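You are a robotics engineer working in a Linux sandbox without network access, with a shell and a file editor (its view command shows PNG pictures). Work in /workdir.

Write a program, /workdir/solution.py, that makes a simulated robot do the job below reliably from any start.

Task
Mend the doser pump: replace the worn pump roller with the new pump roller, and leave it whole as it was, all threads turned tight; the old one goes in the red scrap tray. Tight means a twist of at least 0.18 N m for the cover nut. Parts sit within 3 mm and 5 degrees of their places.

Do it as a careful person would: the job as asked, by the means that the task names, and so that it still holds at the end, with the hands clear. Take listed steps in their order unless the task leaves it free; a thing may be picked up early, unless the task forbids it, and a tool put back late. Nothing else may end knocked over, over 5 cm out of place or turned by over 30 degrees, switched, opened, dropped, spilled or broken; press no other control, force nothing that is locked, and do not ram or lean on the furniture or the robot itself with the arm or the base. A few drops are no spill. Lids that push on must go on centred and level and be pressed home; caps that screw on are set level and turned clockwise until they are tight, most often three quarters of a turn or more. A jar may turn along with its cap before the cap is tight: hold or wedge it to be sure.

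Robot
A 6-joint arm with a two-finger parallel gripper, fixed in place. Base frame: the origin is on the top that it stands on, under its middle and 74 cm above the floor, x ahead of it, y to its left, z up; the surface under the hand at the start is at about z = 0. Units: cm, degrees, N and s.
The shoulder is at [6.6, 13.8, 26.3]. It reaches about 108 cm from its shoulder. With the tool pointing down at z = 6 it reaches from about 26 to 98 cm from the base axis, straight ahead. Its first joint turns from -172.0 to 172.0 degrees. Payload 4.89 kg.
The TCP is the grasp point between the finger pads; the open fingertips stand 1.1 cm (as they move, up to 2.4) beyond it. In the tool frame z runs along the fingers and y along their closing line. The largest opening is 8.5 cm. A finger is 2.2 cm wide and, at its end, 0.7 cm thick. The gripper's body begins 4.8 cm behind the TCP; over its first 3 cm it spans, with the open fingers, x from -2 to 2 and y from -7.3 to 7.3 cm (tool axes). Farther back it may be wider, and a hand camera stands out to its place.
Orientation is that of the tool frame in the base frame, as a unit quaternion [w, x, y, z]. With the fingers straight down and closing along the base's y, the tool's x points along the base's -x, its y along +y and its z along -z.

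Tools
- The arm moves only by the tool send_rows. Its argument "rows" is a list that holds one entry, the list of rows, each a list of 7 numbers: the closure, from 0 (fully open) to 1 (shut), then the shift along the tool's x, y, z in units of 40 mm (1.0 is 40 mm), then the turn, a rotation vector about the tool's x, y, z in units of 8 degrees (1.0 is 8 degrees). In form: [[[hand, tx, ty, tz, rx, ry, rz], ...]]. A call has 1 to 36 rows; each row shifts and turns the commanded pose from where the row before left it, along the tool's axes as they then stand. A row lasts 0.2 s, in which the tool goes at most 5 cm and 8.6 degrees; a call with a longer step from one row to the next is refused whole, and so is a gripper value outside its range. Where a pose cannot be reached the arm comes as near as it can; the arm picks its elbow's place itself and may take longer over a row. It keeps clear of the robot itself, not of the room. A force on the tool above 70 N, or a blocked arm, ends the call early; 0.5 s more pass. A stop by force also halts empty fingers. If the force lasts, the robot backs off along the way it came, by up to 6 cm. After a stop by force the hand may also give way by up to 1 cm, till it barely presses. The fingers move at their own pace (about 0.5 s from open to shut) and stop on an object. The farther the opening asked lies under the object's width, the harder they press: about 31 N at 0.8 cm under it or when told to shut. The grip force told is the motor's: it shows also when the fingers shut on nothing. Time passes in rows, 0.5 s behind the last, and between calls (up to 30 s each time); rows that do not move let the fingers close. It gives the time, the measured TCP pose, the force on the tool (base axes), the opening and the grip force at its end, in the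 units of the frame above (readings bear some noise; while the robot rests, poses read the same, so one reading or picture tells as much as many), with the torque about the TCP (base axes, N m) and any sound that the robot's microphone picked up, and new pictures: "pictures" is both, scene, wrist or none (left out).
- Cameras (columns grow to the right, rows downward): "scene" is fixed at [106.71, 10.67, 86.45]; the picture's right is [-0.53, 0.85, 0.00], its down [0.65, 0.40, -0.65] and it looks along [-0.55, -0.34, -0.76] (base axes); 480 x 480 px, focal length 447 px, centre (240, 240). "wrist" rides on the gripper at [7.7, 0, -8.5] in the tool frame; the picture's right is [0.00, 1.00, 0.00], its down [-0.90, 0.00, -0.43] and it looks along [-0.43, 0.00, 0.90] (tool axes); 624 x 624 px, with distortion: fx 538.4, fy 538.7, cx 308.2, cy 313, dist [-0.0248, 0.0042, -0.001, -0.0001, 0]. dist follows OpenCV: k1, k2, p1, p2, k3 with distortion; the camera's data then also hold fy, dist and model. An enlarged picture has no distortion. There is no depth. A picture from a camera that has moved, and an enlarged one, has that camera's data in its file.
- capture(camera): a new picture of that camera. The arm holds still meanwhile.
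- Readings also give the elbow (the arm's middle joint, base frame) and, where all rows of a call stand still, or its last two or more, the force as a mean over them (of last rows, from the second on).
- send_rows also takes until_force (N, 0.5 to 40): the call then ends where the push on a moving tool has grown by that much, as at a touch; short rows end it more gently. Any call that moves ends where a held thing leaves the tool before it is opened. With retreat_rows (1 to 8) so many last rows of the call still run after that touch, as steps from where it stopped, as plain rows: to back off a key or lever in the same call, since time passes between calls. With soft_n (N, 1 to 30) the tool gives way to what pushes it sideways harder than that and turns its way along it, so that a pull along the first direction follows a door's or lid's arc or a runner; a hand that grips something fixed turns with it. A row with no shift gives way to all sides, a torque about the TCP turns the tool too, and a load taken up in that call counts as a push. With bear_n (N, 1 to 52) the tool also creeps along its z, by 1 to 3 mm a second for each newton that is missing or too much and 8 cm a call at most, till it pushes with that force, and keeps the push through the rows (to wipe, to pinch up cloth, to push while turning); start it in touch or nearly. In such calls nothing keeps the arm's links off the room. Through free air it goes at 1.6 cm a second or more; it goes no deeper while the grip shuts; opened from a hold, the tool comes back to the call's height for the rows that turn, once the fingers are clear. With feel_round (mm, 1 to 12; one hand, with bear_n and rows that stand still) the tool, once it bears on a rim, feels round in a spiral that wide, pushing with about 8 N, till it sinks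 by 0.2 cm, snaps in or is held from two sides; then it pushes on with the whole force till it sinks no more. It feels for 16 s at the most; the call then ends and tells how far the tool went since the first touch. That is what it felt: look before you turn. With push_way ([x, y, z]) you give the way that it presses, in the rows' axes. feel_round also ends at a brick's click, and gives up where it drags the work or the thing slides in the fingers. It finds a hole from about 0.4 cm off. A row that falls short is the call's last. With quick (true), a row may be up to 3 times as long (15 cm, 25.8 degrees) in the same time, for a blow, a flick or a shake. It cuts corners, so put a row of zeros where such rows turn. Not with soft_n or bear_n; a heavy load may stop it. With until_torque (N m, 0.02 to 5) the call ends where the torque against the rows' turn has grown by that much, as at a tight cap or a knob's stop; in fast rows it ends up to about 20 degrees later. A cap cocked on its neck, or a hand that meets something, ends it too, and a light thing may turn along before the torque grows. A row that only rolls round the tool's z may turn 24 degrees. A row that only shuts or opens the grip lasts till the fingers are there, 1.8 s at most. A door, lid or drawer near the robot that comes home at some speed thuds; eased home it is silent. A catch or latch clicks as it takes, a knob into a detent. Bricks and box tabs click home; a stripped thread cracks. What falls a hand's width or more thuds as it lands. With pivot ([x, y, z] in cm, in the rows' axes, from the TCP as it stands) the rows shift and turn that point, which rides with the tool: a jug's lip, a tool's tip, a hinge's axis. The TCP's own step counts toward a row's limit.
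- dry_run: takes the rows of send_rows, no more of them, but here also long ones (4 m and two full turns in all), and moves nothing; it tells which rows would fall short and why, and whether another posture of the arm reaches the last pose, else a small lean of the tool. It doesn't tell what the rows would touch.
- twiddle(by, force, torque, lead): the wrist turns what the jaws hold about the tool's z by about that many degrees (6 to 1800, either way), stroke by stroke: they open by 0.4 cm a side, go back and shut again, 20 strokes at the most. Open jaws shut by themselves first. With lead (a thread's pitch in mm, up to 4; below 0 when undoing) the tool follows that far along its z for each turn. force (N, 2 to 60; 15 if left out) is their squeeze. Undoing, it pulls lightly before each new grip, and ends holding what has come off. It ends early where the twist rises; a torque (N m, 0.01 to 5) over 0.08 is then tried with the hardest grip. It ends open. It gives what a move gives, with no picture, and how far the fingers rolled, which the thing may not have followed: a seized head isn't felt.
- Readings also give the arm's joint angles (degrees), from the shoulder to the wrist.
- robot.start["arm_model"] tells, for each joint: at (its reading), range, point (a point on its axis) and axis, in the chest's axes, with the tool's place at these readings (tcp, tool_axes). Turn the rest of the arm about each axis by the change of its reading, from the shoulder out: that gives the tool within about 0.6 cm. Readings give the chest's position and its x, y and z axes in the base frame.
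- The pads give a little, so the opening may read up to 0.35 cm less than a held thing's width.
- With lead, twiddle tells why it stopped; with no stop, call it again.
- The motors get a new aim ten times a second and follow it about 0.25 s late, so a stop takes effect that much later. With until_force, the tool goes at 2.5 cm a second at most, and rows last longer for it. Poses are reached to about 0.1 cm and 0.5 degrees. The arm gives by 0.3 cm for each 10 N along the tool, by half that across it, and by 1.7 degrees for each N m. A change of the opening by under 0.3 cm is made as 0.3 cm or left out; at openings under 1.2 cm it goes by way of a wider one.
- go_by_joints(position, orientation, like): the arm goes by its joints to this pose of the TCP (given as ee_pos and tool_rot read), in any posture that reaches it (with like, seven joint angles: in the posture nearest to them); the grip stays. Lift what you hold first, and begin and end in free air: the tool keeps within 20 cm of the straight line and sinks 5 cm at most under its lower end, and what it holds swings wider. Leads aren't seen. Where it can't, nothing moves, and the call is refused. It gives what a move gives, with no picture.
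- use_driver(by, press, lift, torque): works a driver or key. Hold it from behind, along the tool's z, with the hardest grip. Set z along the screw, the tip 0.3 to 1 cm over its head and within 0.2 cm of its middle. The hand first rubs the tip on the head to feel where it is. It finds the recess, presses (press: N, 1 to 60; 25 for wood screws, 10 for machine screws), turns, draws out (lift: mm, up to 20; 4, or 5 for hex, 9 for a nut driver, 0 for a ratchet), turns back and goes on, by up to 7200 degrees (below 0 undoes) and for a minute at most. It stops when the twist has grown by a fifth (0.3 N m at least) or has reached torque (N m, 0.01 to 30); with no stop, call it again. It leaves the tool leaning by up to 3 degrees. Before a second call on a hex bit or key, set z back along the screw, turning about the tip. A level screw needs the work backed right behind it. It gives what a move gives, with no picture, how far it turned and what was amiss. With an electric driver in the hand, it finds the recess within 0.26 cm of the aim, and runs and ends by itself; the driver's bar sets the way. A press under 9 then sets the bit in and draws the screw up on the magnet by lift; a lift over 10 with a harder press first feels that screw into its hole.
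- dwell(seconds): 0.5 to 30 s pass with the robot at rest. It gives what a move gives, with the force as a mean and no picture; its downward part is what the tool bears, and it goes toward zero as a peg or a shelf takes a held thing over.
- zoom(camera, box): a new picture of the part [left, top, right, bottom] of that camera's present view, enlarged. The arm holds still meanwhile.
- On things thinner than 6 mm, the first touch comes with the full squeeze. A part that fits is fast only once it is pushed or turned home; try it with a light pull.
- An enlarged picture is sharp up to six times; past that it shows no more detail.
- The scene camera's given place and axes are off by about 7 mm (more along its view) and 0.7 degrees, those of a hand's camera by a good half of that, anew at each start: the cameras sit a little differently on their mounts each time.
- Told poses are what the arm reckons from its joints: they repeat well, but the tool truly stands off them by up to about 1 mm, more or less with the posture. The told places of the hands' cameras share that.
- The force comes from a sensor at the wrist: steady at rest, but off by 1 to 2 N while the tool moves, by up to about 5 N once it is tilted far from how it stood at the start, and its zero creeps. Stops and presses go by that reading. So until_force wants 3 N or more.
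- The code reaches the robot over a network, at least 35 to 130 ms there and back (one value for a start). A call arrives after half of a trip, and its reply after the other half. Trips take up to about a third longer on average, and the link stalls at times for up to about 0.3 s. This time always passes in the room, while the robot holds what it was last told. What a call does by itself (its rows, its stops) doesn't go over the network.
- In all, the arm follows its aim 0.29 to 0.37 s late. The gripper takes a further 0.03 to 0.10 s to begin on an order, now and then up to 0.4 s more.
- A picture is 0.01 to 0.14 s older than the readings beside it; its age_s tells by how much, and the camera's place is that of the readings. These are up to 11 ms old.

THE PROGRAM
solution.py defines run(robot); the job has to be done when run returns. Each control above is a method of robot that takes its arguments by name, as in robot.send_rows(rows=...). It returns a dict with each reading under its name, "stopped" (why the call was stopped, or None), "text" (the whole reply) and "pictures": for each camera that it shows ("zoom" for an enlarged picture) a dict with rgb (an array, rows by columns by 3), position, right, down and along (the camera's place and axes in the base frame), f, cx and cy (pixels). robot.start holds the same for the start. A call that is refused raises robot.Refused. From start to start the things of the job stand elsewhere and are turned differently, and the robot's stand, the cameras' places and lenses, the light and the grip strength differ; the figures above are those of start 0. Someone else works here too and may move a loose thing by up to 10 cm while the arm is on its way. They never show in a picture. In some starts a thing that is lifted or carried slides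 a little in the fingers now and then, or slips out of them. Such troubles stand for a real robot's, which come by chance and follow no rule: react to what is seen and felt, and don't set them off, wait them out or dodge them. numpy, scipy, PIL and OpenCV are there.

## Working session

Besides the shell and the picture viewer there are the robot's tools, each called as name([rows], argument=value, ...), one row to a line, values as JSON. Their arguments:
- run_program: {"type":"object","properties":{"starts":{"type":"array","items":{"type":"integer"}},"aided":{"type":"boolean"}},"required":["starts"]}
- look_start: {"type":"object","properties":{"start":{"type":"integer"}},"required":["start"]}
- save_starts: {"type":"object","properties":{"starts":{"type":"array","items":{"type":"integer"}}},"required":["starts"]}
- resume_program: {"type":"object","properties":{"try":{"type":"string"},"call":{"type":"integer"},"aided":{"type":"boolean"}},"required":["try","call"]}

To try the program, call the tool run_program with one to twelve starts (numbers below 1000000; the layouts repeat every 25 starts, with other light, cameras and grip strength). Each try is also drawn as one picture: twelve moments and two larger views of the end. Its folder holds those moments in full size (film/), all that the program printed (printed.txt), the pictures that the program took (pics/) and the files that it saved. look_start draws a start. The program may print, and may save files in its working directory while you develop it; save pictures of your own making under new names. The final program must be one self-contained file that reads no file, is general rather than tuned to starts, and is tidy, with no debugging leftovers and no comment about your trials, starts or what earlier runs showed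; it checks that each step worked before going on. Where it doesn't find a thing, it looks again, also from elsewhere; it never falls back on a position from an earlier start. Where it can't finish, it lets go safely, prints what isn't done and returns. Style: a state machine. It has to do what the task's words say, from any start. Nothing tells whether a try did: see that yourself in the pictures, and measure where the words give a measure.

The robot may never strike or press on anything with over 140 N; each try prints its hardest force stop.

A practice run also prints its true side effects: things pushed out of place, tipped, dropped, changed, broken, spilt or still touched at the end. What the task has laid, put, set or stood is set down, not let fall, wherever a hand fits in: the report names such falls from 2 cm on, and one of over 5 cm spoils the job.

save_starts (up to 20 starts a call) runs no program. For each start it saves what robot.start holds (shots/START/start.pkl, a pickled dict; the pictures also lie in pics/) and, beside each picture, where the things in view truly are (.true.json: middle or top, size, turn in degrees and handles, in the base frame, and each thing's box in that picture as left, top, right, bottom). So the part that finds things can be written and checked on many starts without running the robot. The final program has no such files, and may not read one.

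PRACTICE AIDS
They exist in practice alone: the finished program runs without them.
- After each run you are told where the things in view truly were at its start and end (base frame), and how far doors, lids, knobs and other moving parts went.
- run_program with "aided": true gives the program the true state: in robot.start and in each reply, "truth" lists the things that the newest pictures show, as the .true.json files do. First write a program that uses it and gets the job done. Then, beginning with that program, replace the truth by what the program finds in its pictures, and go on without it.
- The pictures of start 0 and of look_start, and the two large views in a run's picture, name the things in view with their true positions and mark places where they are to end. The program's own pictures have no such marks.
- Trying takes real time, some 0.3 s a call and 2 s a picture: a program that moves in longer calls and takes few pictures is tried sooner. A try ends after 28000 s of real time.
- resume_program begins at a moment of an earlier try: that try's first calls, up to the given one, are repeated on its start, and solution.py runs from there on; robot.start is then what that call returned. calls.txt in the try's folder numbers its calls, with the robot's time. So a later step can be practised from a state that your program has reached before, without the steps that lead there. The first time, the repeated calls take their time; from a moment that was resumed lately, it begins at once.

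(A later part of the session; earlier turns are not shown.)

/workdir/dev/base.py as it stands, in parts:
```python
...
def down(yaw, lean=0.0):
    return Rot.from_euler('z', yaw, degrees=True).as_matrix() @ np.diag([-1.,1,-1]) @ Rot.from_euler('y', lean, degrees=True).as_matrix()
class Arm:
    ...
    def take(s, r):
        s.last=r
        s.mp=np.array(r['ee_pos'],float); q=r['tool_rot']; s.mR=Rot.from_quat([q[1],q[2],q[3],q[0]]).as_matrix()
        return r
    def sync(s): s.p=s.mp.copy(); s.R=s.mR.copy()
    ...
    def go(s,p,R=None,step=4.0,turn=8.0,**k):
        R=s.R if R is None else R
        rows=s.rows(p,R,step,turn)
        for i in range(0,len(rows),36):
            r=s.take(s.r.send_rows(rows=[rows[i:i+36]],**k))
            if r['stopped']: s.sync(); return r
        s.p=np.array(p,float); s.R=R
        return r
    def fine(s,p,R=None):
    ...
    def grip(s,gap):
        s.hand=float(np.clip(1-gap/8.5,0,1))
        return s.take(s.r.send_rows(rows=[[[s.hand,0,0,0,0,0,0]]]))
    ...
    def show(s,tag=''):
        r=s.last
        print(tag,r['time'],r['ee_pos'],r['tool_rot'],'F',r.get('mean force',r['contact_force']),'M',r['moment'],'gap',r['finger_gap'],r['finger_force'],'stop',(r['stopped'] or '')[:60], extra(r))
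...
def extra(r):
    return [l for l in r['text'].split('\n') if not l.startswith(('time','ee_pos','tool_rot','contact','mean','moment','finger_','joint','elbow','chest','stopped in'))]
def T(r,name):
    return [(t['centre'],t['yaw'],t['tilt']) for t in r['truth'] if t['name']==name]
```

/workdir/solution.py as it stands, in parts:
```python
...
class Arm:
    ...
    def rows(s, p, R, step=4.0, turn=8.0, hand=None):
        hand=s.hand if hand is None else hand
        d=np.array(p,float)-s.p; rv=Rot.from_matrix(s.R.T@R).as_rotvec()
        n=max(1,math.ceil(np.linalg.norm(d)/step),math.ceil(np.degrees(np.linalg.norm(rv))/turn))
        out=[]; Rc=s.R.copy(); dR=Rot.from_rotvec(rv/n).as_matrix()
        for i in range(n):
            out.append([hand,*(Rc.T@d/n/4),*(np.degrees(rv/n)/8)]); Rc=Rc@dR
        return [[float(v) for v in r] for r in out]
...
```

View /workdir/m1.png

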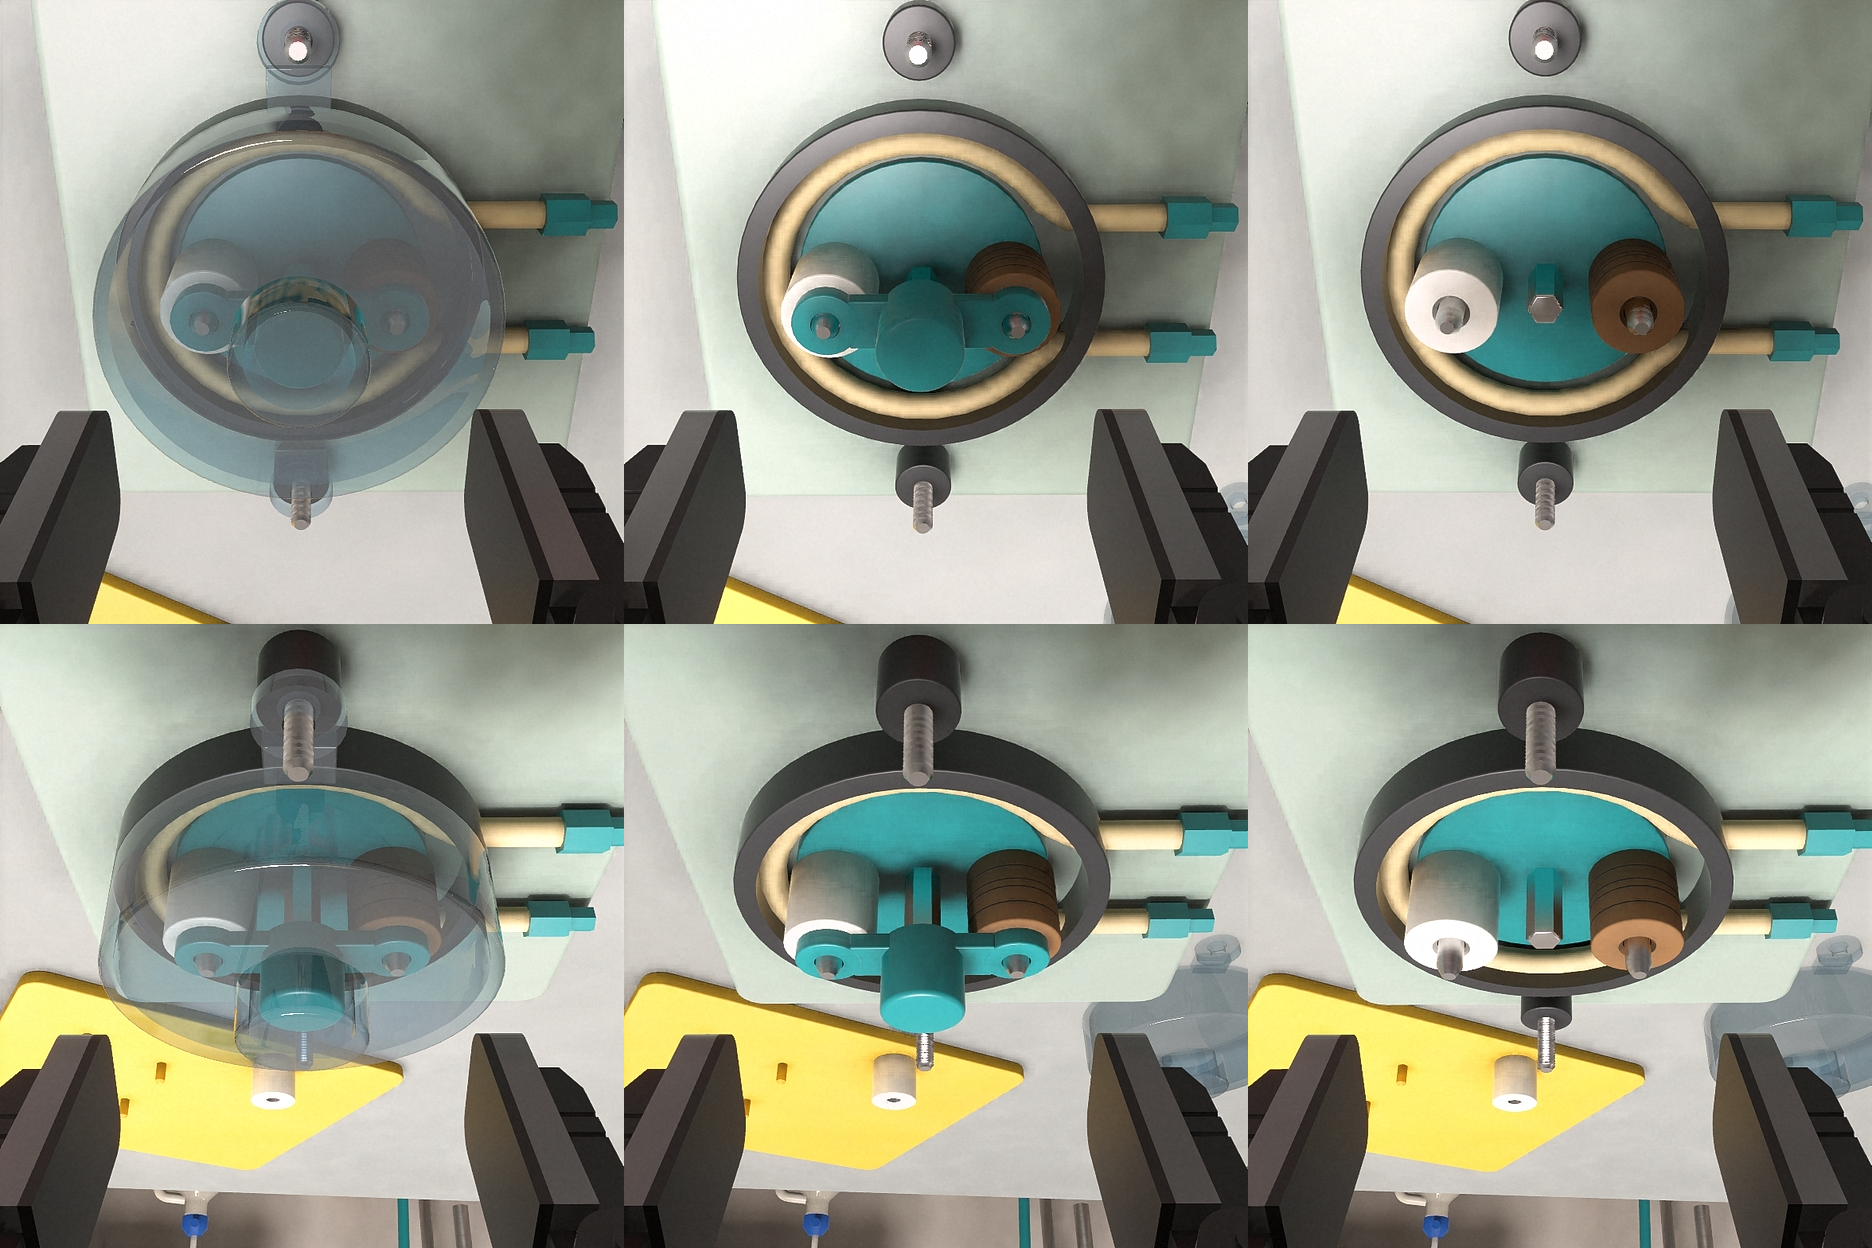

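View /workdir/m.png

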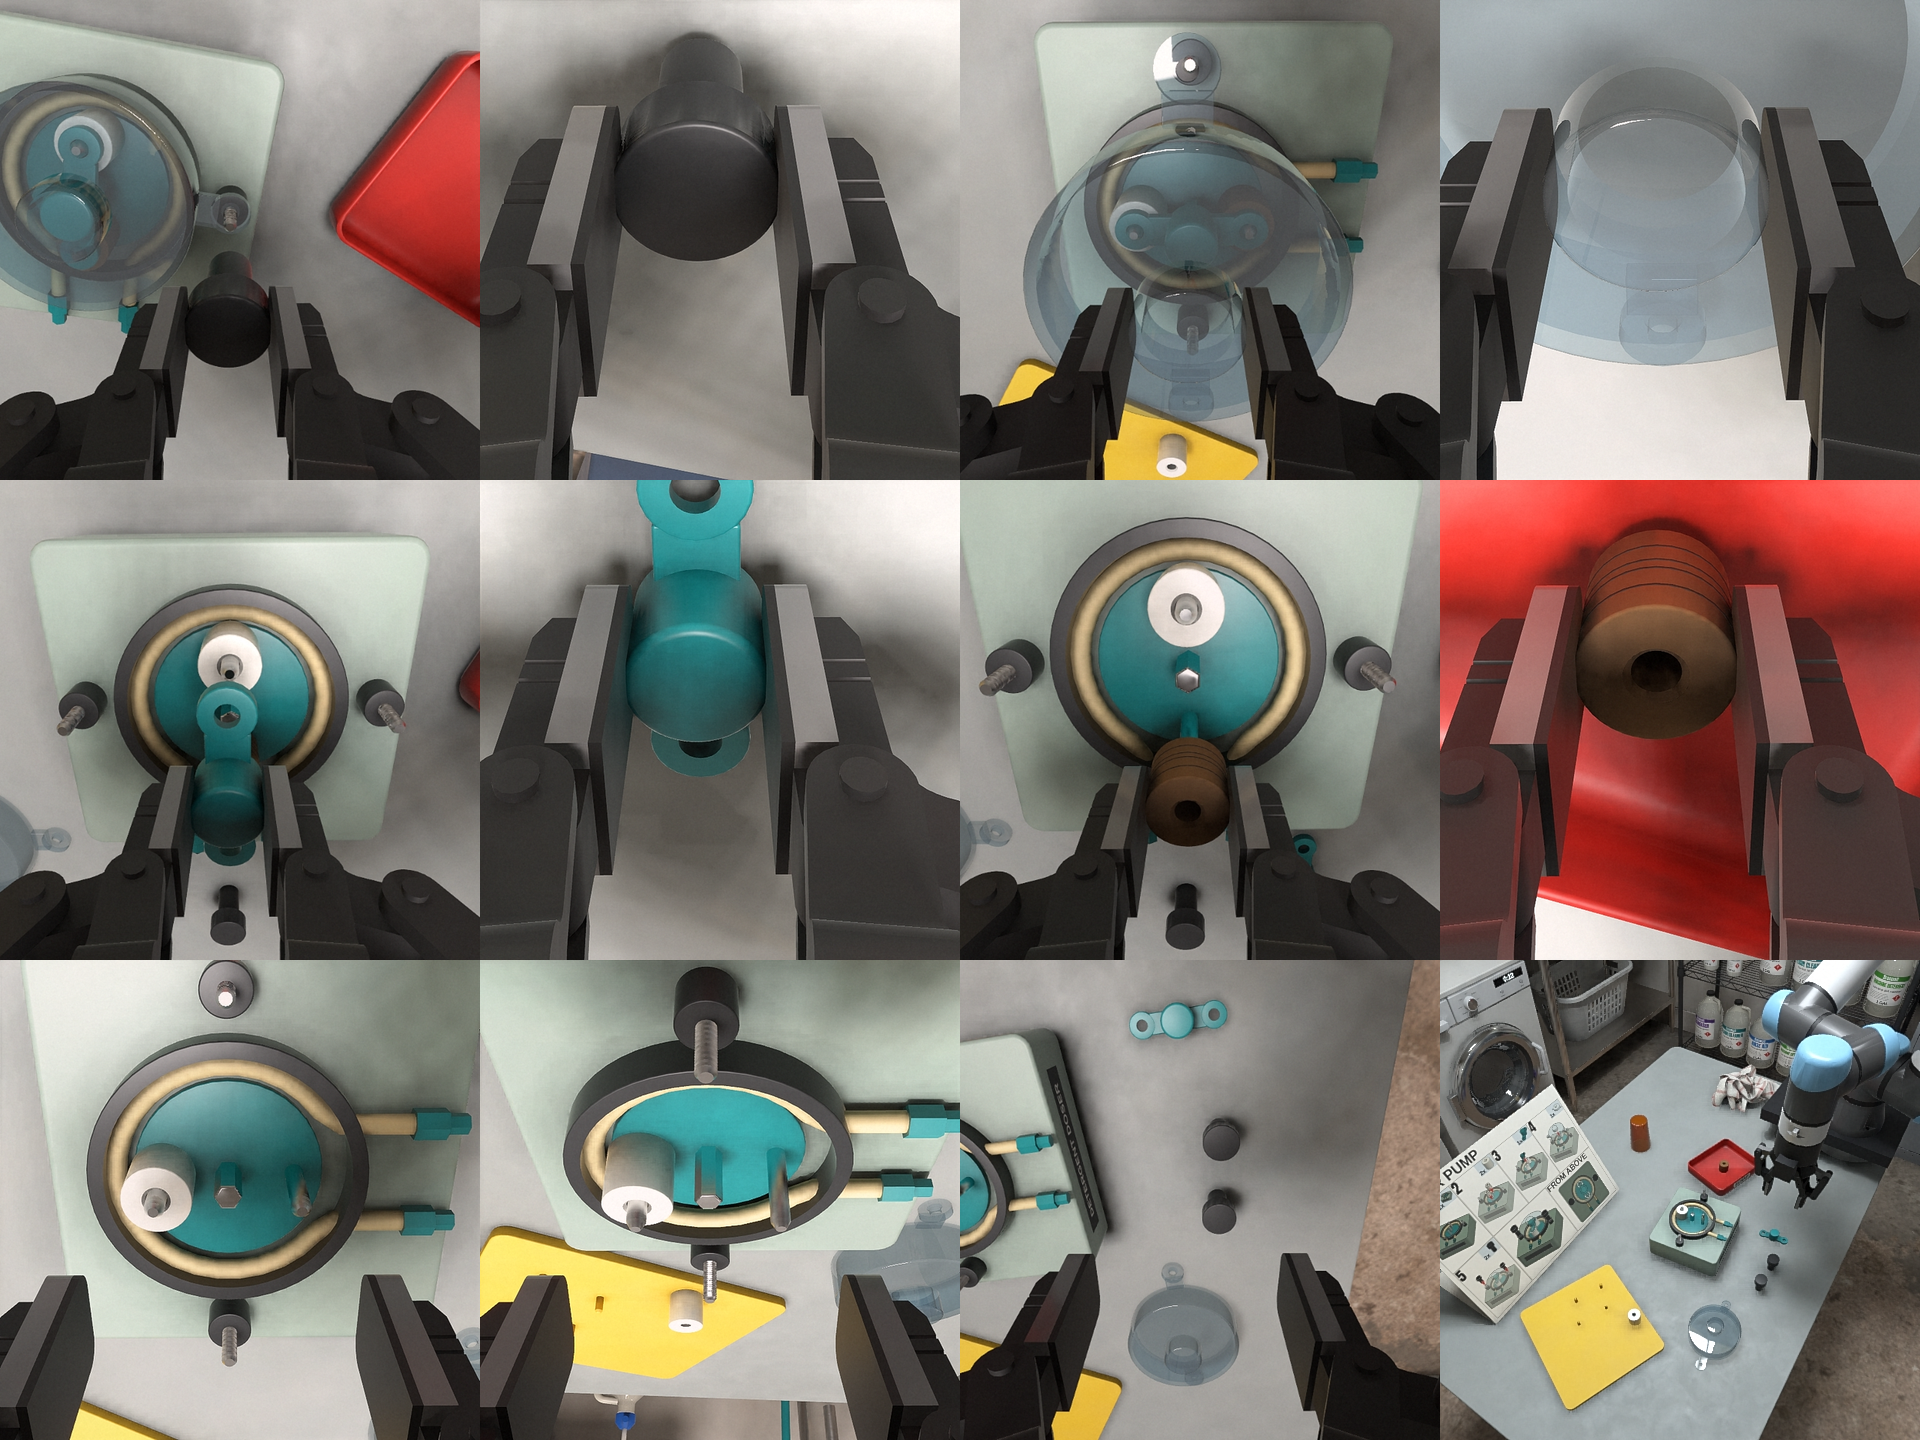

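```bash
cd /workdir; cat dev/base.py > solution.py; cat >> solution.py <<'E'
def run(robot):
    a=Arm(robot)
    n1=np.array([47.26,-20.25,0]); j1=-43
    a.go(n1+Z*18,down(j1-150)); a.grip(3.8)
    a.fine(n1+Z*12.7); a.show()
    G=1-1.8/8.5; O=1-3.6/8.5
    def send(rows,**k):
        t=time.time(); r=a.take(robot.send_rows(rows=[rows],**k)); a.show('real %.1f'%(time.time()-t)); return r
    send([[G,0,0,0,0,0,0]])
    for i in range(6): send([[G,0,0,0,0,0,-2/8]]*2+[[G,0,0,0,0,0,0]]*2)
    r=robot.capture(camera='wrist'); print(T(r,'cover nut'))
    lead=0.125
    send([[G,0,0,-lead*23/360/4,0,0,-23/8]]*12)
    r=robot.capture(camera='wrist'); print(T(r,'cover nut'))
    for k in range(3):
        send([[O,0,0,0,0,0,0]]+[[O,0,0,0,0,0,20/8]]*15+[[O,0,0,0,0,0,0],[G,0,0,0,0,0,0]]+[[G,0,0,-lead*20/360/4,0,0,-20/8]]*15)
        r=robot.capture(camera='wrist'); print(T(r,'cover nut'))
    for k in range(3):
        send([[G,0,0,lead*20/360/4,0,0,20/8]]*15,until_torque=0.1)
        r=robot.capture(camera='wrist'); print(T(r,'cover nut'))
        send([[O,0,0,0,0,0,0]]+[[O,0,0,0,0,0,-20/8]]*15+[[O,0,0,0,0,0,0],[G,0,0,0,0,0,0]])
    send([[G,0,0,lead*20/360/4,0,0,20/8]]*11,until_torque=0.1)
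    send([[G,0,0,lead*5/360/4,0,0,5/8]]*20,until_torque=0.06)
    r=robot.capture(camera='wrist'); print(T(r,'cover nut'))
    for i in range(10):
        r=send([[G,0,0,0,0,0,2/8]]*2+[[G,0,0,0,0,0,0]]*2)
        if abs(r['moment'][2])>0.4: break
    r=robot.capture(camera='wrist'); print(T(r,'cover nut'))
    send([[O,0,0,0,0,0,0]])
E
```

```text
(no output)
```

run_program(starts=[0], aided=true)

```text
start 0: the program ran to its end; ended at 97 s after 49 calls; force stops 0; side effects: none; picture: runs/006_start0/film.png
truly, at the start (base frame, cm): doser pump middle [53.8, -18.3, 4.8], turned -172.0 degrees; pump roller middle [78.2, -17.8, 2.0], turned 27.0 degrees; pump roller middle [54.3, -21.8, 7.4], turned -172.0 degrees; rotor bridge middle [54.0, -19.3, 9.7], turned -172.0 degrees; pump cover middle [54.0, -19.3, 9.4], turned -172.0 degrees; cover nut middle [60.7, -18.3, 9.6], turned -172.0 degrees; cover nut middle [47.3, -20.3, 9.6], turned -172.0 degrees; worn pump roller middle [53.6, -16.8, 7.4], turned -172.0 degrees; doser scrap tray top [31.5, -23.2, 0.4], turned 164.0 degrees
truly, at the end (base frame, cm): doser pump middle [53.8, -18.3, 4.8], turned -172.0 degrees; pump roller middle [78.2, -17.8, 2.0], turned 27.0 degrees; pump roller middle [54.3, -21.8, 7.4], turned -172.0 degrees; rotor bridge middle [54.0, -19.3, 9.7], turned -172.0 degrees; pump cover middle [54.0, -19.3, 9.4], turned -172.0 degrees; cover nut middle [60.7, -18.3, 9.6], turned -172.0 degrees; cover nut middle [47.3, -20.3, 9.6], turned -172.0 degrees; worn pump roller middle [53.6, -16.8, 7.4], turned -172.0 degrees; doser scrap tray top [31.5, -23.2, 0.4], turned 164.0 degrees; red scrap tray middle [31.5, -23.2, 1.5], turned 164.0 degrees; amber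 cup middle [35.5, -47.0, 4.6], turned -4.0 degrees; yellow parts board middle [84.6, -24.1, 1.1], turned 157.0 degrees
[47.46, -13.34, 14.51] [0.015, 0.983, 0.182, -0.019] F [0.1, -0.2, 0.7] M [0.04, 0.0, 0.0] gap 1.81 0.0 stop  []
[([60.7, -18.3, 9.6], -172.0, 0), ([47.3, -20.3, 9.6], -172.0, 0)]
real 2.6 65.1 [47.48, -13.32, 14.44] [0.025, 0.943, -0.331, -0.009] F [-0.17, -0.11, 0.6] M [-0.01, -0.03, 0.01] gap 1.81 0.0 stop  []
real 2.3 68.8 [47.46, -13.36, 14.33] [0.014, 0.983, 0.182, -0.019] F [-0.1, -0.1, 0.6] M [0.0, -0.04, 0.01] gap 1.81 0.0 stop  []
[([60.7, -18.3, 9.6], -172.0, 0), ([47.3, -20.3, 9.6], -172.0, 0)]
real 2.7 73.9 [47.47, -13.39, 14.3] [0.022, 0.943, -0.331, -0.008] F [-0.04, -0.32, 0.5] M [0.06, -0.03, 0.0] gap 1.81 0.0 stop  []
real 1.5 76.7 [47.46, -13.35, 14.26] [0.001, 0.635, 0.772, -0.025] F [0.0, 0.1, 0.6] M [-0.02, 0.0, 0.0] gap 1.81 0.1 stop  []
real 2.3 81.4 [47.44, -13.34, 14.17] [0.021, 1.0, 0.01, -0.016] F [-0.3, -0.3, 0.4] M [0.05, -0.06, 0.01] gap 1.81 0.0 stop  []
[([60.7, -18.3, 9.6], -172.0, 0), ([47.3, -20.3, 9.6], -172.0, 0)]
real 0.8 82.9 [47.45, -13.33, 14.16] [0.021, 0.999, -0.022, -0.016] F [-0.37, -0.43, 0.35] M [0.09, -0.04, -0.02] gap 1.81 0.0 stop  []
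real 0.8 84.4 [47.45, -13.32, 14.23] [0.02, 0.998, -0.061, -0.017] F [-0.22, -0.17, 0.34] M [0.02, -0.06, -0.01] gap 1.81 0.1 stop  []
real 0.8 85.8 [47.46, -13.31, 14.23] [0.022, 0.995, -0.092, -0.015] F [-0.27, -0.33, 0.44] M [0.02, -0.07, 0.01] gap 1.81 0.1 stop  []
real 0.9 87.3 [47.45, -13.34, 14.22] [0.019, 0.991, -0.13, -0.013] F [-0.43, -0.18, 0.39] M [0.01, -0.08, 0.0] gap 1.81 0.0 stop  []
real 1.0 88.7 [47.44, -13.32, 14.22] [0.022, 0.986, -0.162, -0.011] F [-0.18, -0.14, 0.42] M [0.0, -0.04, 0.01] gap 1.81 0.0 stop  []
real 0.9 90.2 [47.44, -13.32, 14.21] [0.022, 0.98, -0.198, -0.012] F [-0.36, -0.03, 0.14] M [0.0, -0.07, 0.01] gap 1.81 0.0 stop  []
real 0.9 91.6 [47.44, -13.32, 14.2] [0.021, 0.973, -0.231, -0.012] F [-0.05, -0.17, 0.67] M [0.05, -0.02, 0.0] gap 1.81 0.1 stop  []
real 0.7 93.1 [47.39, -13.48, 14.22] [0.024, 0.966, -0.256, -0.01] F [-0.2, -0.22, 0.42] M [0.0, -0.03, 0.01] gap 1.81 0.1 stop  []
real 0.8 94.5 [47.32, -13.63, 14.21] [0.021, 0.965, -0.26, -0.007] F [-0.1, -0.48, 0.18] M [0.05, -0.03, 0.0] gap 1.81 0.1 stop  []
real 0.7 96.0 [47.17, -13.74, 14.19] [0.014, 0.964, -0.265, -0.007] F [0.21, -0.15, 0.33] M [-0.01, 0.04, 0.0] gap 1.81 0.2 stop  []
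[([60.7, -18.3, 9.6], -172.0, 0), ([47.3, -20.3, 9.6], -172.0, 0)]
real 0.6 97.1 [47.17, -13.74, 14.19] [0.014, 0.964, -0.265, -0.007] F [0.13, -0.08, 0.35] M [0.0, 0.01, 0.0] gap 3.59 0.0 stop  []
```

```bash
cd /workdir; d=$(ls -d runs/* | tail -1); cat $d/printed.txt | cut -c1-300 | head -24
```

```text
 12.3 [46.65, -14.46, 14.32] [0.004, 0.934, -0.357, -0.003] F [0.0, 0.1, 0.4] M [-0.02, 0.0, 0.0] gap 3.81 0.1 stop  ['out of reach, approached as far as the arm can: row 1 (row 1: joint 6 at its end (1 is at the shoulder); short by 1.5 cm and 7.0 degrees)']
real 0.5 13.3 [46.65, -14.45, 14.32] [0.007, 0.934, -0.357, 0.0] F [-0.15, -0.1, 0.56] M [0.04, -0.02, 0.01] gap 1.81 0.0 stop  []
real 0.7 14.8 [46.78, -14.27, 14.31] [0.01, 0.936, -0.353, -0.003] F [-0.07, -0.04, 0.37] M [0.02, -0.01, 0.01] gap 1.81 0.0 stop  []
real 0.7 16.3 [46.96, -14.17, 14.32] [0.01, 0.937, -0.349, -0.003] F [-0.41, -0.37, 0.4] M [0.07, -0.07, 0.0] gap 1.81 0.0 stop  []
real 0.8 17.9 [47.08, -13.96, 14.31] [0.013, 0.939, -0.344, -0.005] F [-0.27, -0.3, 0.34] M [0.05, -0.06, -0.01] gap 1.81 0.1 stop  []
real 0.9 19.4 [47.18, -13.76, 14.31] [0.016, 0.94, -0.34, -0.007] F [0.0, -0.39, 0.67] M [0.06, 0.01, 0.0] gap 1.81 0.0 stop  []
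real 0.7 20.9 [47.26, -13.64, 14.3] [0.02, 0.942, -0.336, -0.01] F [-0.25, -0.69, 0.77] M [0.09, -0.03, 0.0] gap 1.81 0.1 stop  []
real 0.9 22.3 [47.42, -13.53, 14.29] [0.02, 0.942, -0.336, -0.01] F [-0.34, -0.3, 0.63] M [0.04, -0.07, 0.01] gap 1.81 0.1 stop  []
[([60.7, -18.3, 9.6], -172.0, 0), ([47.3, -20.3, 9.6], -172.0, 0)]
real 0.6 23.2 [47.45, -13.36, 14.31] [0.023, 0.943, -0.332, -0.006] F [-0.2, 0.1, 0.4] M [-0.03, -0.05, 0.01] gap 1.81 0.1 stop  ['out of reach, approached as far as the arm can: row 1 (row 1: joint 6 at its end (1 is at the shoulder); short by 0.1 cm and 23.0 degrees)']
[([60.7, -18.3, 9.6], -172.0, 0), ([47.3, -20.3, 9.6], -172.0, 0)]
real 4.7 31.4 [47.44, -13.35, 14.44] [0.024, 0.944, -0.33, -0.009] F [-0.3, 0.2, 0.4] M [-0.02, -0.05, 0.02] gap 1.81 0.0 stop  []
[([60.7, -18.3, 9.6], -172.0, 0), ([47.3, -20.3, 9.6], -172.0, 0)]
real 4.0 39.4 [47.47, -13.34, 14.62] [0.023, 0.943, -0.331, -0.006] F [-0.1, -0.3, 0.3] M [0.04, -0.03, 0.0] gap 1.81 0.0 stop  []
[([60.7, -18.3, 9.6], -172.0, 0), ([47.3, -20.3, 9.6], -172.0, 0)]
real 3.9 47.5 [47.54, -13.35, 14.75] [0.025, 0.944, -0.329, -0.009] F [0.1, -0.5, 0.7] M [0.07, 0.0, -0.01] gap 1.81 0.1 stop  []
[([60.7, -18.3, 9.6], -172.0, 0), ([47.3, -20.3, 9.6], -172.0, 0)]
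real 1.8 51.2 [47.51, -13.36, 14.67] [0.016, 0.983, 0.183, -0.019] F [-0.3, -0.1, 0.5] M [0.02, -0.05, 0.0] gap 1.81 0.0 stop  []
[([60.7, -18.3, 9.6], -172.0, 0), ([47.3, -20.3, 9.6], -172.0, 0)]
real 2.5 56.3 [47.5, -13.37, 14.63] [0.022, 0.942, -0.334, -0.009] F [-0.27, -0.36, 0.66] M [0.08, -0.07, 0.01] gap 1.81 0.1 stop  []
real 2.0 60.0 [47.46, -13.34, 14.51] [0.015, 0.983, 0.182, -0.019] F [0.1, -0.2, 0.7] M [0.04, 0.0, 0.0] gap 1.81 0.0 stop  []
[([60.7, -18.3, 9.6], -172.0, 0), ([47.3, -20.3, 9.6], -172.0, 0)]
real 2.6 65.1 [47.48, -13.32, 14.44] [0.025, 0.943, -0.331, -0.009] F [-0.17, -0.11, 0.6] M [-0.01, -0.03, 0.01] gap 1.81 0.0 stop  []
real 2.3 68.8 [47.46, -13.36, 14.33] [0.014, 0.983, 0.182, -0.019] F [-0.1, -0.1, 0.6] M [0.0, -0.04, 0.01] gap 1.81 0.0 stop  []
```

```bash
cd /workdir; python3 - <<'E'
s=open('solution.py').read()
s=s.replace("a.go(n1+Z*18,down(j1-150)); a.grip(3.8)","a.go(n1+Z*18,down(-90)); a.go(n1+Z*18,down(j1-150)); a.grip(3.8)")
open('solution.py','w').write(s)
E
tail -32 solution.py | head -8
```

```text
    return [l for l in r['text'].split('\n') if not l.startswith(('time','ee_pos','tool_rot','contact','mean','moment','finger_','joint','elbow','chest','stopped in'))]
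def T(r,name):
    return [(t['centre'],t['yaw'],t['tilt']) for t in r['truth'] if t['name']==name]
def run(robot):
    a=Arm(robot)
    n1=np.array([47.26,-20.25,0]); j1=-43
    a.go(n1+Z*18,down(-90)); a.go(n1+Z*18,down(j1-150)); a.grip(3.8)
    a.fine(n1+Z*12.7); a.show()
```

run_program(starts=[0], aided=true)

```text
start 0: the program ran to its end; ended at 105 s after 50 calls; force stops 0; side effects: none; picture: runs/007_start0/film.png
truly, at the start (base frame, cm): doser pump middle [53.8, -18.3, 4.8], turned -172.0 degrees; pump roller middle [78.2, -17.8, 2.0], turned 27.0 degrees; pump roller middle [54.3, -21.8, 7.4], turned -172.0 degrees; rotor bridge middle [54.0, -19.3, 9.7], turned -172.0 degrees; pump cover middle [54.0, -19.3, 9.4], turned -172.0 degrees; cover nut middle [60.7, -18.3, 9.6], turned -172.0 degrees; cover nut middle [47.3, -20.3, 9.6], turned -172.0 degrees; worn pump roller middle [53.6, -16.8, 7.4], turned -172.0 degrees; doser scrap tray top [31.5, -23.2, 0.4], turned 164.0 degrees
truly, at the end (base frame, cm): doser pump middle [53.8, -18.3, 4.8], turned -172.0 degrees; pump roller middle [78.2, -17.8, 2.0], turned 27.0 degrees; pump roller middle [54.3, -21.8, 7.4], turned -172.0 degrees; rotor bridge middle [54.0, -19.3, 9.7], turned -172.0 degrees; pump cover middle [54.0, -19.3, 9.4], turned -172.0 degrees; cover nut middle [60.7, -18.3, 9.6], turned -172.0 degrees; cover nut middle [47.2, -20.2, 9.6], turned 178.0 degrees; worn pump roller middle [53.6, -16.8, 7.4], turned -172.0 degrees; doser scrap tray top [31.5, -23.2, 0.4], turned 164.0 degrees; red scrap tray middle [31.5, -23.2, 1.5], turned 164.0 degrees; amber cup middle [35.5, -47.0, 4.6], turned -4.0 degrees; yellow parts board middle [84.6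, -24.1, 1.1], turned 157.0 degrees; doser pump leaflet middle [73.0, -51.0, 13.3], turned -179.0 degrees
] gap 2.57 24.2 stop  []
[([60.7, -18.3, 9.6], -172.0, 0), ([47.2, -20.3, 9.8], 67.0, 0)]
real 8.0 71.7 [47.3, -20.24, 12.91] [-0.001, 0.804, -0.595, -0.004] F [-0.43, -0.3, 0.42] M [0.03, 0.0, -0.01] gap 2.57 24.3 stop  []
real 20.3 76.6 [47.25, -20.26, 12.81] [-0.002, 0.993, -0.117, -0.002] F [-2.8, -1.6, 0.5] M [-0.13, -0.03, 0.02] gap 2.57 24.2 stop  []
[([60.7, -18.3, 9.6], -172.0, 0), ([47.2, -20.3, 9.7], 128.0, 0)]
real 7.2 81.7 [47.28, -20.22, 12.78] [-0.001, 0.804, -0.594, -0.003] F [-0.67, -0.35, 0.39] M [0.06, -0.03, 0.0] gap 2.59 24.8 stop  []
real 15.2 85.3 [47.27, -20.32, 12.71] [-0.001, 0.837, 0.548, 0.0] F [-2.3, -4.6, 2.6] M [-0.12, -0.23, 0.03] gap 2.59 24.6 stop  []
real 14.1 88.8 [47.24, -20.27, 12.69] [-0.002, 1.0, -0.001, -0.001] F [-0.6, -0.3, 1.3] M [-0.14, 0.04, -0.09] gap 2.59 24.3 stop stopped in row 15: the torque grew by the amount asked; the  []
[([60.7, -18.3, 9.6], -172.0, 0), ([47.2, -20.2, 9.6], -159.0, 0)]
real 5.8 90.4 [47.24, -20.27, 12.69] [-0.002, 1.0, -0.031, -0.001] F [-0.23, -0.58, 0.35] M [0.0, -0.14, 0.07] gap 2.59 24.4 stop  []
real 5.7 91.8 [47.24, -20.28, 12.71] [-0.002, 0.998, -0.065, 0.0] F [-0.22, -0.53, 0.86] M [-0.01, -0.13, -0.06] gap 2.59 24.9 stop  []
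real 6.9 93.3 [47.24, -20.28, 12.7] [-0.002, 0.995, -0.099, -0.001] F [-0.03, -0.17, 0.4] M [-0.2, 0.04, 0.2] gap 2.59 24.7 stop  []
real 6.2 94.8 [47.24, -20.28, 12.7] [-0.002, 0.991, -0.135, -0.001] F [-0.25, -0.46, 0.11] M [-0.22, 0.06, 0.21] gap 2.59 24.6 stop  []
real 6.6 96.2 [47.24, -20.28, 12.69] [-0.003, 0.986, -0.167, 0.0] F [-0.28, -0.33, 0.3] M [-0.13, -0.01, 0.27] gap 2.59 24.6 stop  []
real 6.2 97.7 [47.24, -20.27, 12.69] [-0.003, 0.979, -0.202, 0.0] F [-0.35, -0.51, 0.19] M [0.03, 0.05, 0.09] gap 2.59 24.6 stop  []
real 6.0 99.1 [47.25, -20.28, 12.69] [-0.003, 0.972, -0.235, 0.0] F [0.21, -0.59, 0.57] M [0.06, -0.02, 0.27] gap 2.59 24.0 stop  []
real 6.3 100.6 [47.26, -20.28, 12.69] [-0.003, 0.963, -0.27, 0.001] F [-0.13, -0.54, 0.33] M [0.22, -0.17, 0.13] gap 2.57 24.7 stop  []
real 6.9 102.0 [47.26, -20.28, 12.69] [-0.002, 0.953, -0.303, 0.001] F [0.01, -0.53, 0.26] M [0.17, -0.17, 0.08] gap 2.57 24.2 stop  []
real 6.4 103.5 [47.23, -20.27, 12.68] [-0.004, 0.944, -0.331, 0.002] F [4.2, 5.31, 0.96] M [0.07, 0.07, 0.23] gap 2.57 23.6 stop  []
[([60.7, -18.3, 9.6], -172.0, 0), ([47.2, -20.2, 9.6], 178.0, 0)]
real 4.6 105.0 [47.23, -20.26, 12.67] [-0.004, 0.944, -0.331, 0.002] F [-0.03, -0.18, 0.56] M [0.04, -0.04, 0.0] gap 3.65 0.1 stop  []
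```

```bash
cd /workdir; d=$(ls -d runs/* | tail -1); cat $d/printed.txt | cut -c1-250 | head -22
```

```text
 14.6 [47.33, -20.27, 12.69] [-0.003, 0.994, -0.113, 0.001] F [-0.2, -0.1, 0.4] M [-0.01, -0.01, 0.01] gap 3.81 0.1 stop  []
real 2.9 15.6 [47.31, -20.3, 12.71] [-0.003, 0.994, -0.113, 0.0] F [-0.01, -1.45, 0.84] M [0.02, -0.01, 0.02] gap 2.59 24.3 stop  []
real 5.6 17.1 [47.3, -20.3, 12.71] [-0.002, 0.997, -0.081, 0.001] F [1.59, -3.23, 0.46] M [0.28, -0.08, -0.03] gap 2.59 24.5 stop  []
real 5.4 18.5 [47.31, -20.3, 12.71] [-0.003, 0.999, -0.046, -0.002] F [1.3, -2.92, 0.24] M [0.04, -0.22, -0.09] gap 2.59 25.0 stop  []
real 5.4 20.0 [47.3, -20.3, 12.71] [-0.002, 1.0, -0.01, -0.001] F [1.81, -3.76, 0.81] M [0.31, -0.06, 0.01] gap 2.59 24.0 stop  []
real 5.6 21.4 [47.3, -20.3, 12.71] [-0.001, 1.0, 0.025, 0.0] F [1.74, -3.71, 0.45] M [0.16, -0.16, -0.05] gap 2.59 23.9 stop  []
real 5.8 22.9 [47.31, -20.3, 12.71] [-0.001, 0.998, 0.06, -0.001] F [1.83, -3.61, 0.35] M [-0.09, -0.17, -0.05] gap 2.59 24.2 stop  []
real 5.3 24.3 [47.3, -20.29, 12.71] [-0.001, 0.995, 0.095, -0.001] F [1.97, -4.29, 0.33] M [0.09, -0.04, -0.03] gap 2.59 24.1 stop  []
[([60.7, -18.3, 9.6], -172.0, 0), ([47.2, -20.3, 9.6], -148.0, 0)]
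real 10.7 27.5 [47.33, -20.28, 12.77] [-0.001, 0.803, -0.595, 0.0] F [1.0, -4.3, 0.5] M [-0.07, -0.22, -0.02] gap 2.59 23.7 stop  []
[([60.7, -18.3, 9.6], -172.0, 0), ([47.2, -20.3, 9.7], 128.0, 0)]
real 17.4 35.5 [47.31, -20.29, 12.88] [-0.001, 0.804, -0.595, -0.002] F [-0.7, -0.4, 0.7] M [-0.13, -0.17, -0.02] gap 2.57 24.1 stop  []
[([60.7, -18.3, 9.6], -172.0, 0), ([47.2, -20.3, 9.8], 68.0, 0)]
real 19.4 44.5 [47.3, -20.27, 12.98] [-0.001, 0.803, -0.596, -0.001] F [0.4, -1.1, -2.8] M [0.04, -0.02, 0.02] gap 2.57 24.4 stop  []
[([60.7, -18.3, 9.6], -172.0, 0), ([47.2, -20.3, 9.9], 8.0, 0)]
real 19.3 53.4 [47.31, -20.29, 13.29] [-0.002, 0.803, -0.595, -0.003] F [-0.5, -0.4, 0.2] M [0.03, -0.05, 0.03] gap 2.59 24.1 stop  []
[([60.7, -18.3, 9.6], -172.0, 0), ([47.2, -20.3, 10.0], -52.0, 0)]
real 12.6 57.1 [47.27, -20.3, 13.19] [-0.002, 0.993, -0.116, 0.0] F [-0.3, -0.4, 3.7] M [-0.14, -0.1, 0.02] gap 2.59 24.3 stop  []
[([60.7, -18.3, 9.6], -172.0, 0), ([47.2, -20.3, 9.9], 8.0, 0)]
real 6.7 62.2 [47.3, -20.24, 13.08] [-0.001, 0.804, -0.594, -0.003] F [-0.25, -0.39, -0.17] M [0.05, -0.09, 0.01] gap 2.57 24.4 stop  []
real 16.7 66.2 [47.22, -20.29, 13.0] [-0.003, 0.993, -0.116, -0.001] F [-3.2, -1.5, 3.7] M [0.07, -0.05, 0.02] gap 2.57 24.2 stop  []
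[([60.7, -18.3, 9.6], -172.0, 0), ([47.2, -20.3, 9.8], 67.0, 0)]
```

```bash
cd /workdir; cat dev/base.py > solution.py; cat >> solution.py <<'E'
def run(robot):
    a=Arm(robot)
    n1=np.array([47.26,-20.25,0]); c=np.array([53.99,-19.3,0]); n2=2*c-n1
    a.go(n1+Z*18,down(0)); a.grip(3.8)
    a.fine(n1+Z*12.6); a.show()
    G=1.0; O=1-3.6/8.5
    def send(rows,**k):
        r=a.take(robot.send_rows(rows=[rows],**k)); return r
    def yaw(): return round(math.degrees(math.atan2(-a.mR[0,1],a.mR[1,1])),1)
    send([[G,0,0,0,0,0,0]]); a.show()
    send([[G,0,0,0,0,0,-4/8]]*5)
    for i in range(12):
        r=send([[G,0,0,0,0,0,2/8]]*2); m=[r['moment'][2]]
        for k in range(2): r=send([[G,0,0,0,0,0,0]]); m.append(r['moment'][2])
        print(yaw(),m,r['finger_force'],T(r,'cover nut')[1],extra(r))
    send([[O,0,0,0,0,0,0]]); a.sync(); a.hand=O
    a.go(n1+Z*16,down(0)); a.go(n2+Z*16); a.fine(n2+Z*12.6)
    r=a.take(robot.twiddle(by=-40,force=30,lead=-1.2)); a.show(); print(T(r,'cover nut'))
    for tq in (0.22,0.3,0.45):
        r=a.take(robot.twiddle(by=180,force=30,lead=1.2,torque=tq)); a.show(); print(T(r,'cover nut'))
E
```

```text
(no output)
```

run_program(starts=[0], aided=true)

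```text
start 0: the program ran to its end; ended at 108 s after 61 calls; force stops 0; side effects: none; picture: runs/008_start0/film.png
truly, at the start (base frame, cm): doser pump middle [53.8, -18.3, 4.8], turned -172.0 degrees; pump roller middle [78.2, -17.8, 2.0], turned 27.0 degrees; pump roller middle [54.3, -21.8, 7.4], turned -172.0 degrees; rotor bridge middle [54.0, -19.3, 9.7], turned -172.0 degrees; pump cover middle [54.0, -19.3, 9.4], turned -172.0 degrees; cover nut middle [60.7, -18.3, 9.6], turned -172.0 degrees; cover nut middle [47.3, -20.3, 9.6], turned -172.0 degrees; worn pump roller middle [53.6, -16.8, 7.4], turned -172.0 degrees; doser scrap tray top [31.5, -23.2, 0.4], turned 164.0 degrees
truly, at the end (base frame, cm): doser pump middle [53.8, -18.3, 4.8], turned -172.0 degrees; pump roller middle [78.2, -17.8, 2.0], turned 27.0 degrees; pump roller middle [54.3, -21.8, 7.4], turned -172.0 degrees; rotor bridge middle [54.0, -19.3, 9.7], turned -172.0 degrees; pump cover middle [54.0, -19.3, 9.4], turned -172.0 degrees; cover nut middle [60.7, -18.3, 9.6], turned 171.0 degrees; cover nut middle [47.3, -20.3, 9.6], turned 168.0 degrees; worn pump roller middle [53.6, -16.8, 7.4], turned -172.0 degrees; doser scrap tray top [31.5, -23.2, 0.4], turned 164.0 degrees; yellow parts board middle [84.6, -24.1, 1.1], turned 157.0 degrees; red scrap tray middle [31.5, -23.2, 1.5], turned 164.0 degrees; doser pump leaflet middle [73.0, -51.0, 13.3], turned -179.0 degrees; amber cup middle [35.5, -47.0, 4.6], turned -4.0 degrees
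 10.9 [47.23, -20.28, 12.68] [0.001, 0.003, 1.0, 0.001] F [0.1, -0.1, 0.2] M [0.01, 0.0, 0.0] gap 3.81 0.1 stop  []
 11.9 [47.23, -20.28, 12.69] [0.001, 0.003, 1.0, 0.0] F [0.0, -0.1, 0.35] M [0.02, -0.01, 0.02] gap 2.57 30.9 stop  []
15.9 [0.07, 0.03, 0.04] 31.0 ([47.2, -20.3, 9.6], -156.0, 0) []
11.9 [0.08, 0.03, 0.0] 30.6 ([47.2, -20.3, 9.6], -159.0, 0) []
7.9 [0.11, 0.04, -0.02] 31.0 ([47.2, -20.3, 9.6], -163.0, 0) []
3.9 [0.12, 0.14, -0.04] 30.8 ([47.2, -20.3, 9.6], -167.0, 0) []
-0.0 [0.15, -0.04, 0.04] 31.0 ([47.2, -20.3, 9.6], -171.0, 0) []
-4.2 [0.2, 0.14, -0.09] 31.1 ([47.2, -20.3, 9.6], -175.0, 0) []
-8.0 [0.17, 0.02, 0.18] 31.1 ([47.2, -20.3, 9.6], -178.0, 0) []
-11.9 [0.21, 0.17, 0.2] 30.7 ([47.2, -20.3, 9.6], 179.0, 0) []
-15.9 [0.4, 0.05, 0.13] 31.0 ([47.2, -20.3, 9.6], 176.0, 0) []
-19.8 [0.42, 0.35, -0.03] 30.8 ([47.2, -20.3, 9.6], 173.0, 0) []
-23.7 [0.44, 0.31, 0.04] 30.8 ([47.2, -20.3, 9.6], 171.0, 0) []
-27.8 [0.39, 0.39, 0.12] 31.0 ([47.2, -20.3, 9.6], 168.0, 0) []
 70.9 [60.79, -18.34, 12.64] [-0.004, -0.338, 0.941, 0.0] F [-0.52, -0.19, 0.4] M [0.03, -0.09, 0.0] gap 3.83 0.1 stop  ['fingers rolled: -40.0', 'strokes: 2']
[([60.7, -18.3, 9.6], -132.0, 0), ([47.2, -20.3, 9.6], 168.0, 0)]
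 83.9 [60.78, -18.34, 12.64] [-0.003, -0.239, 0.971, 0.0] F [-0.35, -0.64, 0.05] M [0.12, -0.06, -0.01] gap 3.83 0.0 stop the twist at the wrist rose to the torque asked for ['fingers rolled: 29.0', 'strokes: 2', 'stopped: the twist at the wrist rose to the torque asked for']
[([60.7, -18.3, 9.6], -172.0, 0), ([47.3, -20.3, 9.6], 168.0, 0)]
 96.0 [60.8, -18.33, 12.66] [-0.003, -0.137, 0.991, 0.001] F [-0.37, -0.57, 0.14] M [0.08, -0.06, 0.01] gap 3.83 0.1 stop the twist at the wrist rose to the torque asked for ['fingers rolled: 0.0', 'strokes: 2', 'stopped: the twist at the wrist rose to the torque asked for']
[([60.7, -18.3, 9.6], -178.0, 0), ([47.3, -20.3, 9.6], 168.0, 0)]
 108.4 [60.82, -18.33, 12.67] [-0.003, -0.021, 1.0, 0.001] F [-0.22, -0.09, 0.19] M [-0.02, -0.04, 0.0] gap 3.83 0.1 stop the twist at the wrist rose to the torque asked for ['fingers rolled: 1.0', 'strokes: 2', 'stopped: the twist at the wrist rose to the torque asked for']
[([60.7, -18.3, 9.6], 171.0, 0), ([47.3, -20.3, 9.6], 168.0, 0)]
```

```bash
cd /workdir; cat > dev/rec.py <<'E'


# ---- development wrapper (not part of the final program) ----
import pickle as _pk, time as _time
class _Rec:
    def __init__(s, robot):
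        s._r=robot; s.start=robot.start; s.Refused=robot.Refused; s.log=[('start',{},s._slim(robot.start))]
    def _slim(s,r):
        r=dict(r)
        if r.get('pictures'):
            r['pictures']={k:{**v,'rgb':cv2.imencode('.png',np.ascontiguousarray(v['rgb']))[1]} for k,v in r['pictures'].items()}
        return r
    def __getattr__(s,n):
        f=getattr(s._r,n)
        def g(**k):
            r=f(**k); s.log.append((n,k,s._slim(r))); return r
        return g
_run=run
def run(robot):
    rec=_Rec(robot); t=_time.time()
    try: _run(rec)
    finally:
        _pk.dump(rec.log,open('log.pkl','wb')); print('real',round(_time.time()-t))
E
cat > dev/collect.py <<'E'
import math
import numpy as np, cv2
from scipy.spatial.transform import Rotation as Rot
def down(yaw, lean=0.0):
    return Rot.from_euler('z', yaw, degrees=True).as_matrix() @ np.diag([-1.,1,-1]) @ Rot.from_euler('y', lean, degrees=True).as_matrix()
class Arm:
    def __init__(s,robot):
        s.r=robot; s.hand=0.0; s.take(robot.start); s.p=s.mp.copy(); s.R=s.mR.copy(); s.yaw=0.0; s.lean=0.0
    def take(s,r):
        s.last=r; s.mp=np.array(r['ee_pos'],float); q=r['tool_rot']; s.mR=Rot.from_quat([q[1],q[2],q[3],q[0]]).as_matrix(); return r
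    def j1(s,p): return math.degrees(math.atan2(p[1],p[0]-6)-math.asin(13.4/math.hypot(p[0]-6,p[1])))
    def go(s,p,yaw=None,lean=0.0,settle=3):
        p=np.array(p,float); yaw=s.yaw if yaw is None else yaw
        d=np.linalg.norm(p-s.p); rate=23 if d<1e-6 and lean==s.lean==0 and np.allclose(s.R,down(s.yaw)) else 8
        n=max(1,math.ceil(d/4),math.ceil(math.hypot(yaw-s.yaw,lean-s.lean)/rate)); rows=[]; p0=s.p
        for i in range(1,n+1):
            q=p0+(p-p0)*i/n; R=down(s.yaw+(yaw-s.yaw)*i/n,s.lean+(lean-s.lean)*i/n)
            rows.append([s.hand,*map(float,s.R.T@(q-s.p)/4),*map(float,Rot.from_matrix(s.R.T@R).as_rotvec(degrees=True)/8)]); s.p=q; s.R=R
        rows+=[[s.hand,0,0,0,0,0,0]]*settle; s.yaw=yaw; s.lean=lean; s.p=p
        for i in range(0,len(rows),36):
            r=s.take(s.r.send_rows(rows=[rows[i:i+36]]))
            if r['stopped'] or 'reach' in r['text']: print(r['text'])
        print(np.round(s.mp-p,2), np.round(Rot.from_matrix(s.mR@s.R.T).as_rotvec(degrees=True),2))
def run(robot):
    a=Arm(robot); tr=robot.start['truth']
    c=np.array([t for t in tr if t['name']=='pump cover'][0]['centre'][:2])
    a.go([*a.p[:2],45]); j=a.j1(c)
    for k,z in ((0,45),(1,22),(0,16)):
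        ys=[j-135,j-45,j+45,j+135]
        for y in (ys[::-1] if k else ys)[:4 if z>20 else 2]:
            a.go([*c,z],y); r=robot.capture(camera='wrist'); tr=tr+r['truth']
    ro=[t for t in tr if t['name']=='pump roller' and t['centre'][2]<4][0]['centre']
    a.go([*c,22]); yaw=math.degrees(math.atan2(ro[1]-c[1],ro[0]-c[0])); j=a.j1(ro); yaw=j+np.clip((yaw-j+180)%360-180,-160,160)
    for z in (22,12):
        a.go([*ro[:2],z],yaw); r=robot.capture(camera='wrist'); print([t for t in r['truth'] if t['name']=='pump roller' and t['centre'][2]<4])
    a.go([*ro[:2],22])
    robot.capture(camera='scene')
E
cat dev/collect.py dev/rec.py > solution.py
```

```text
(no output)
```

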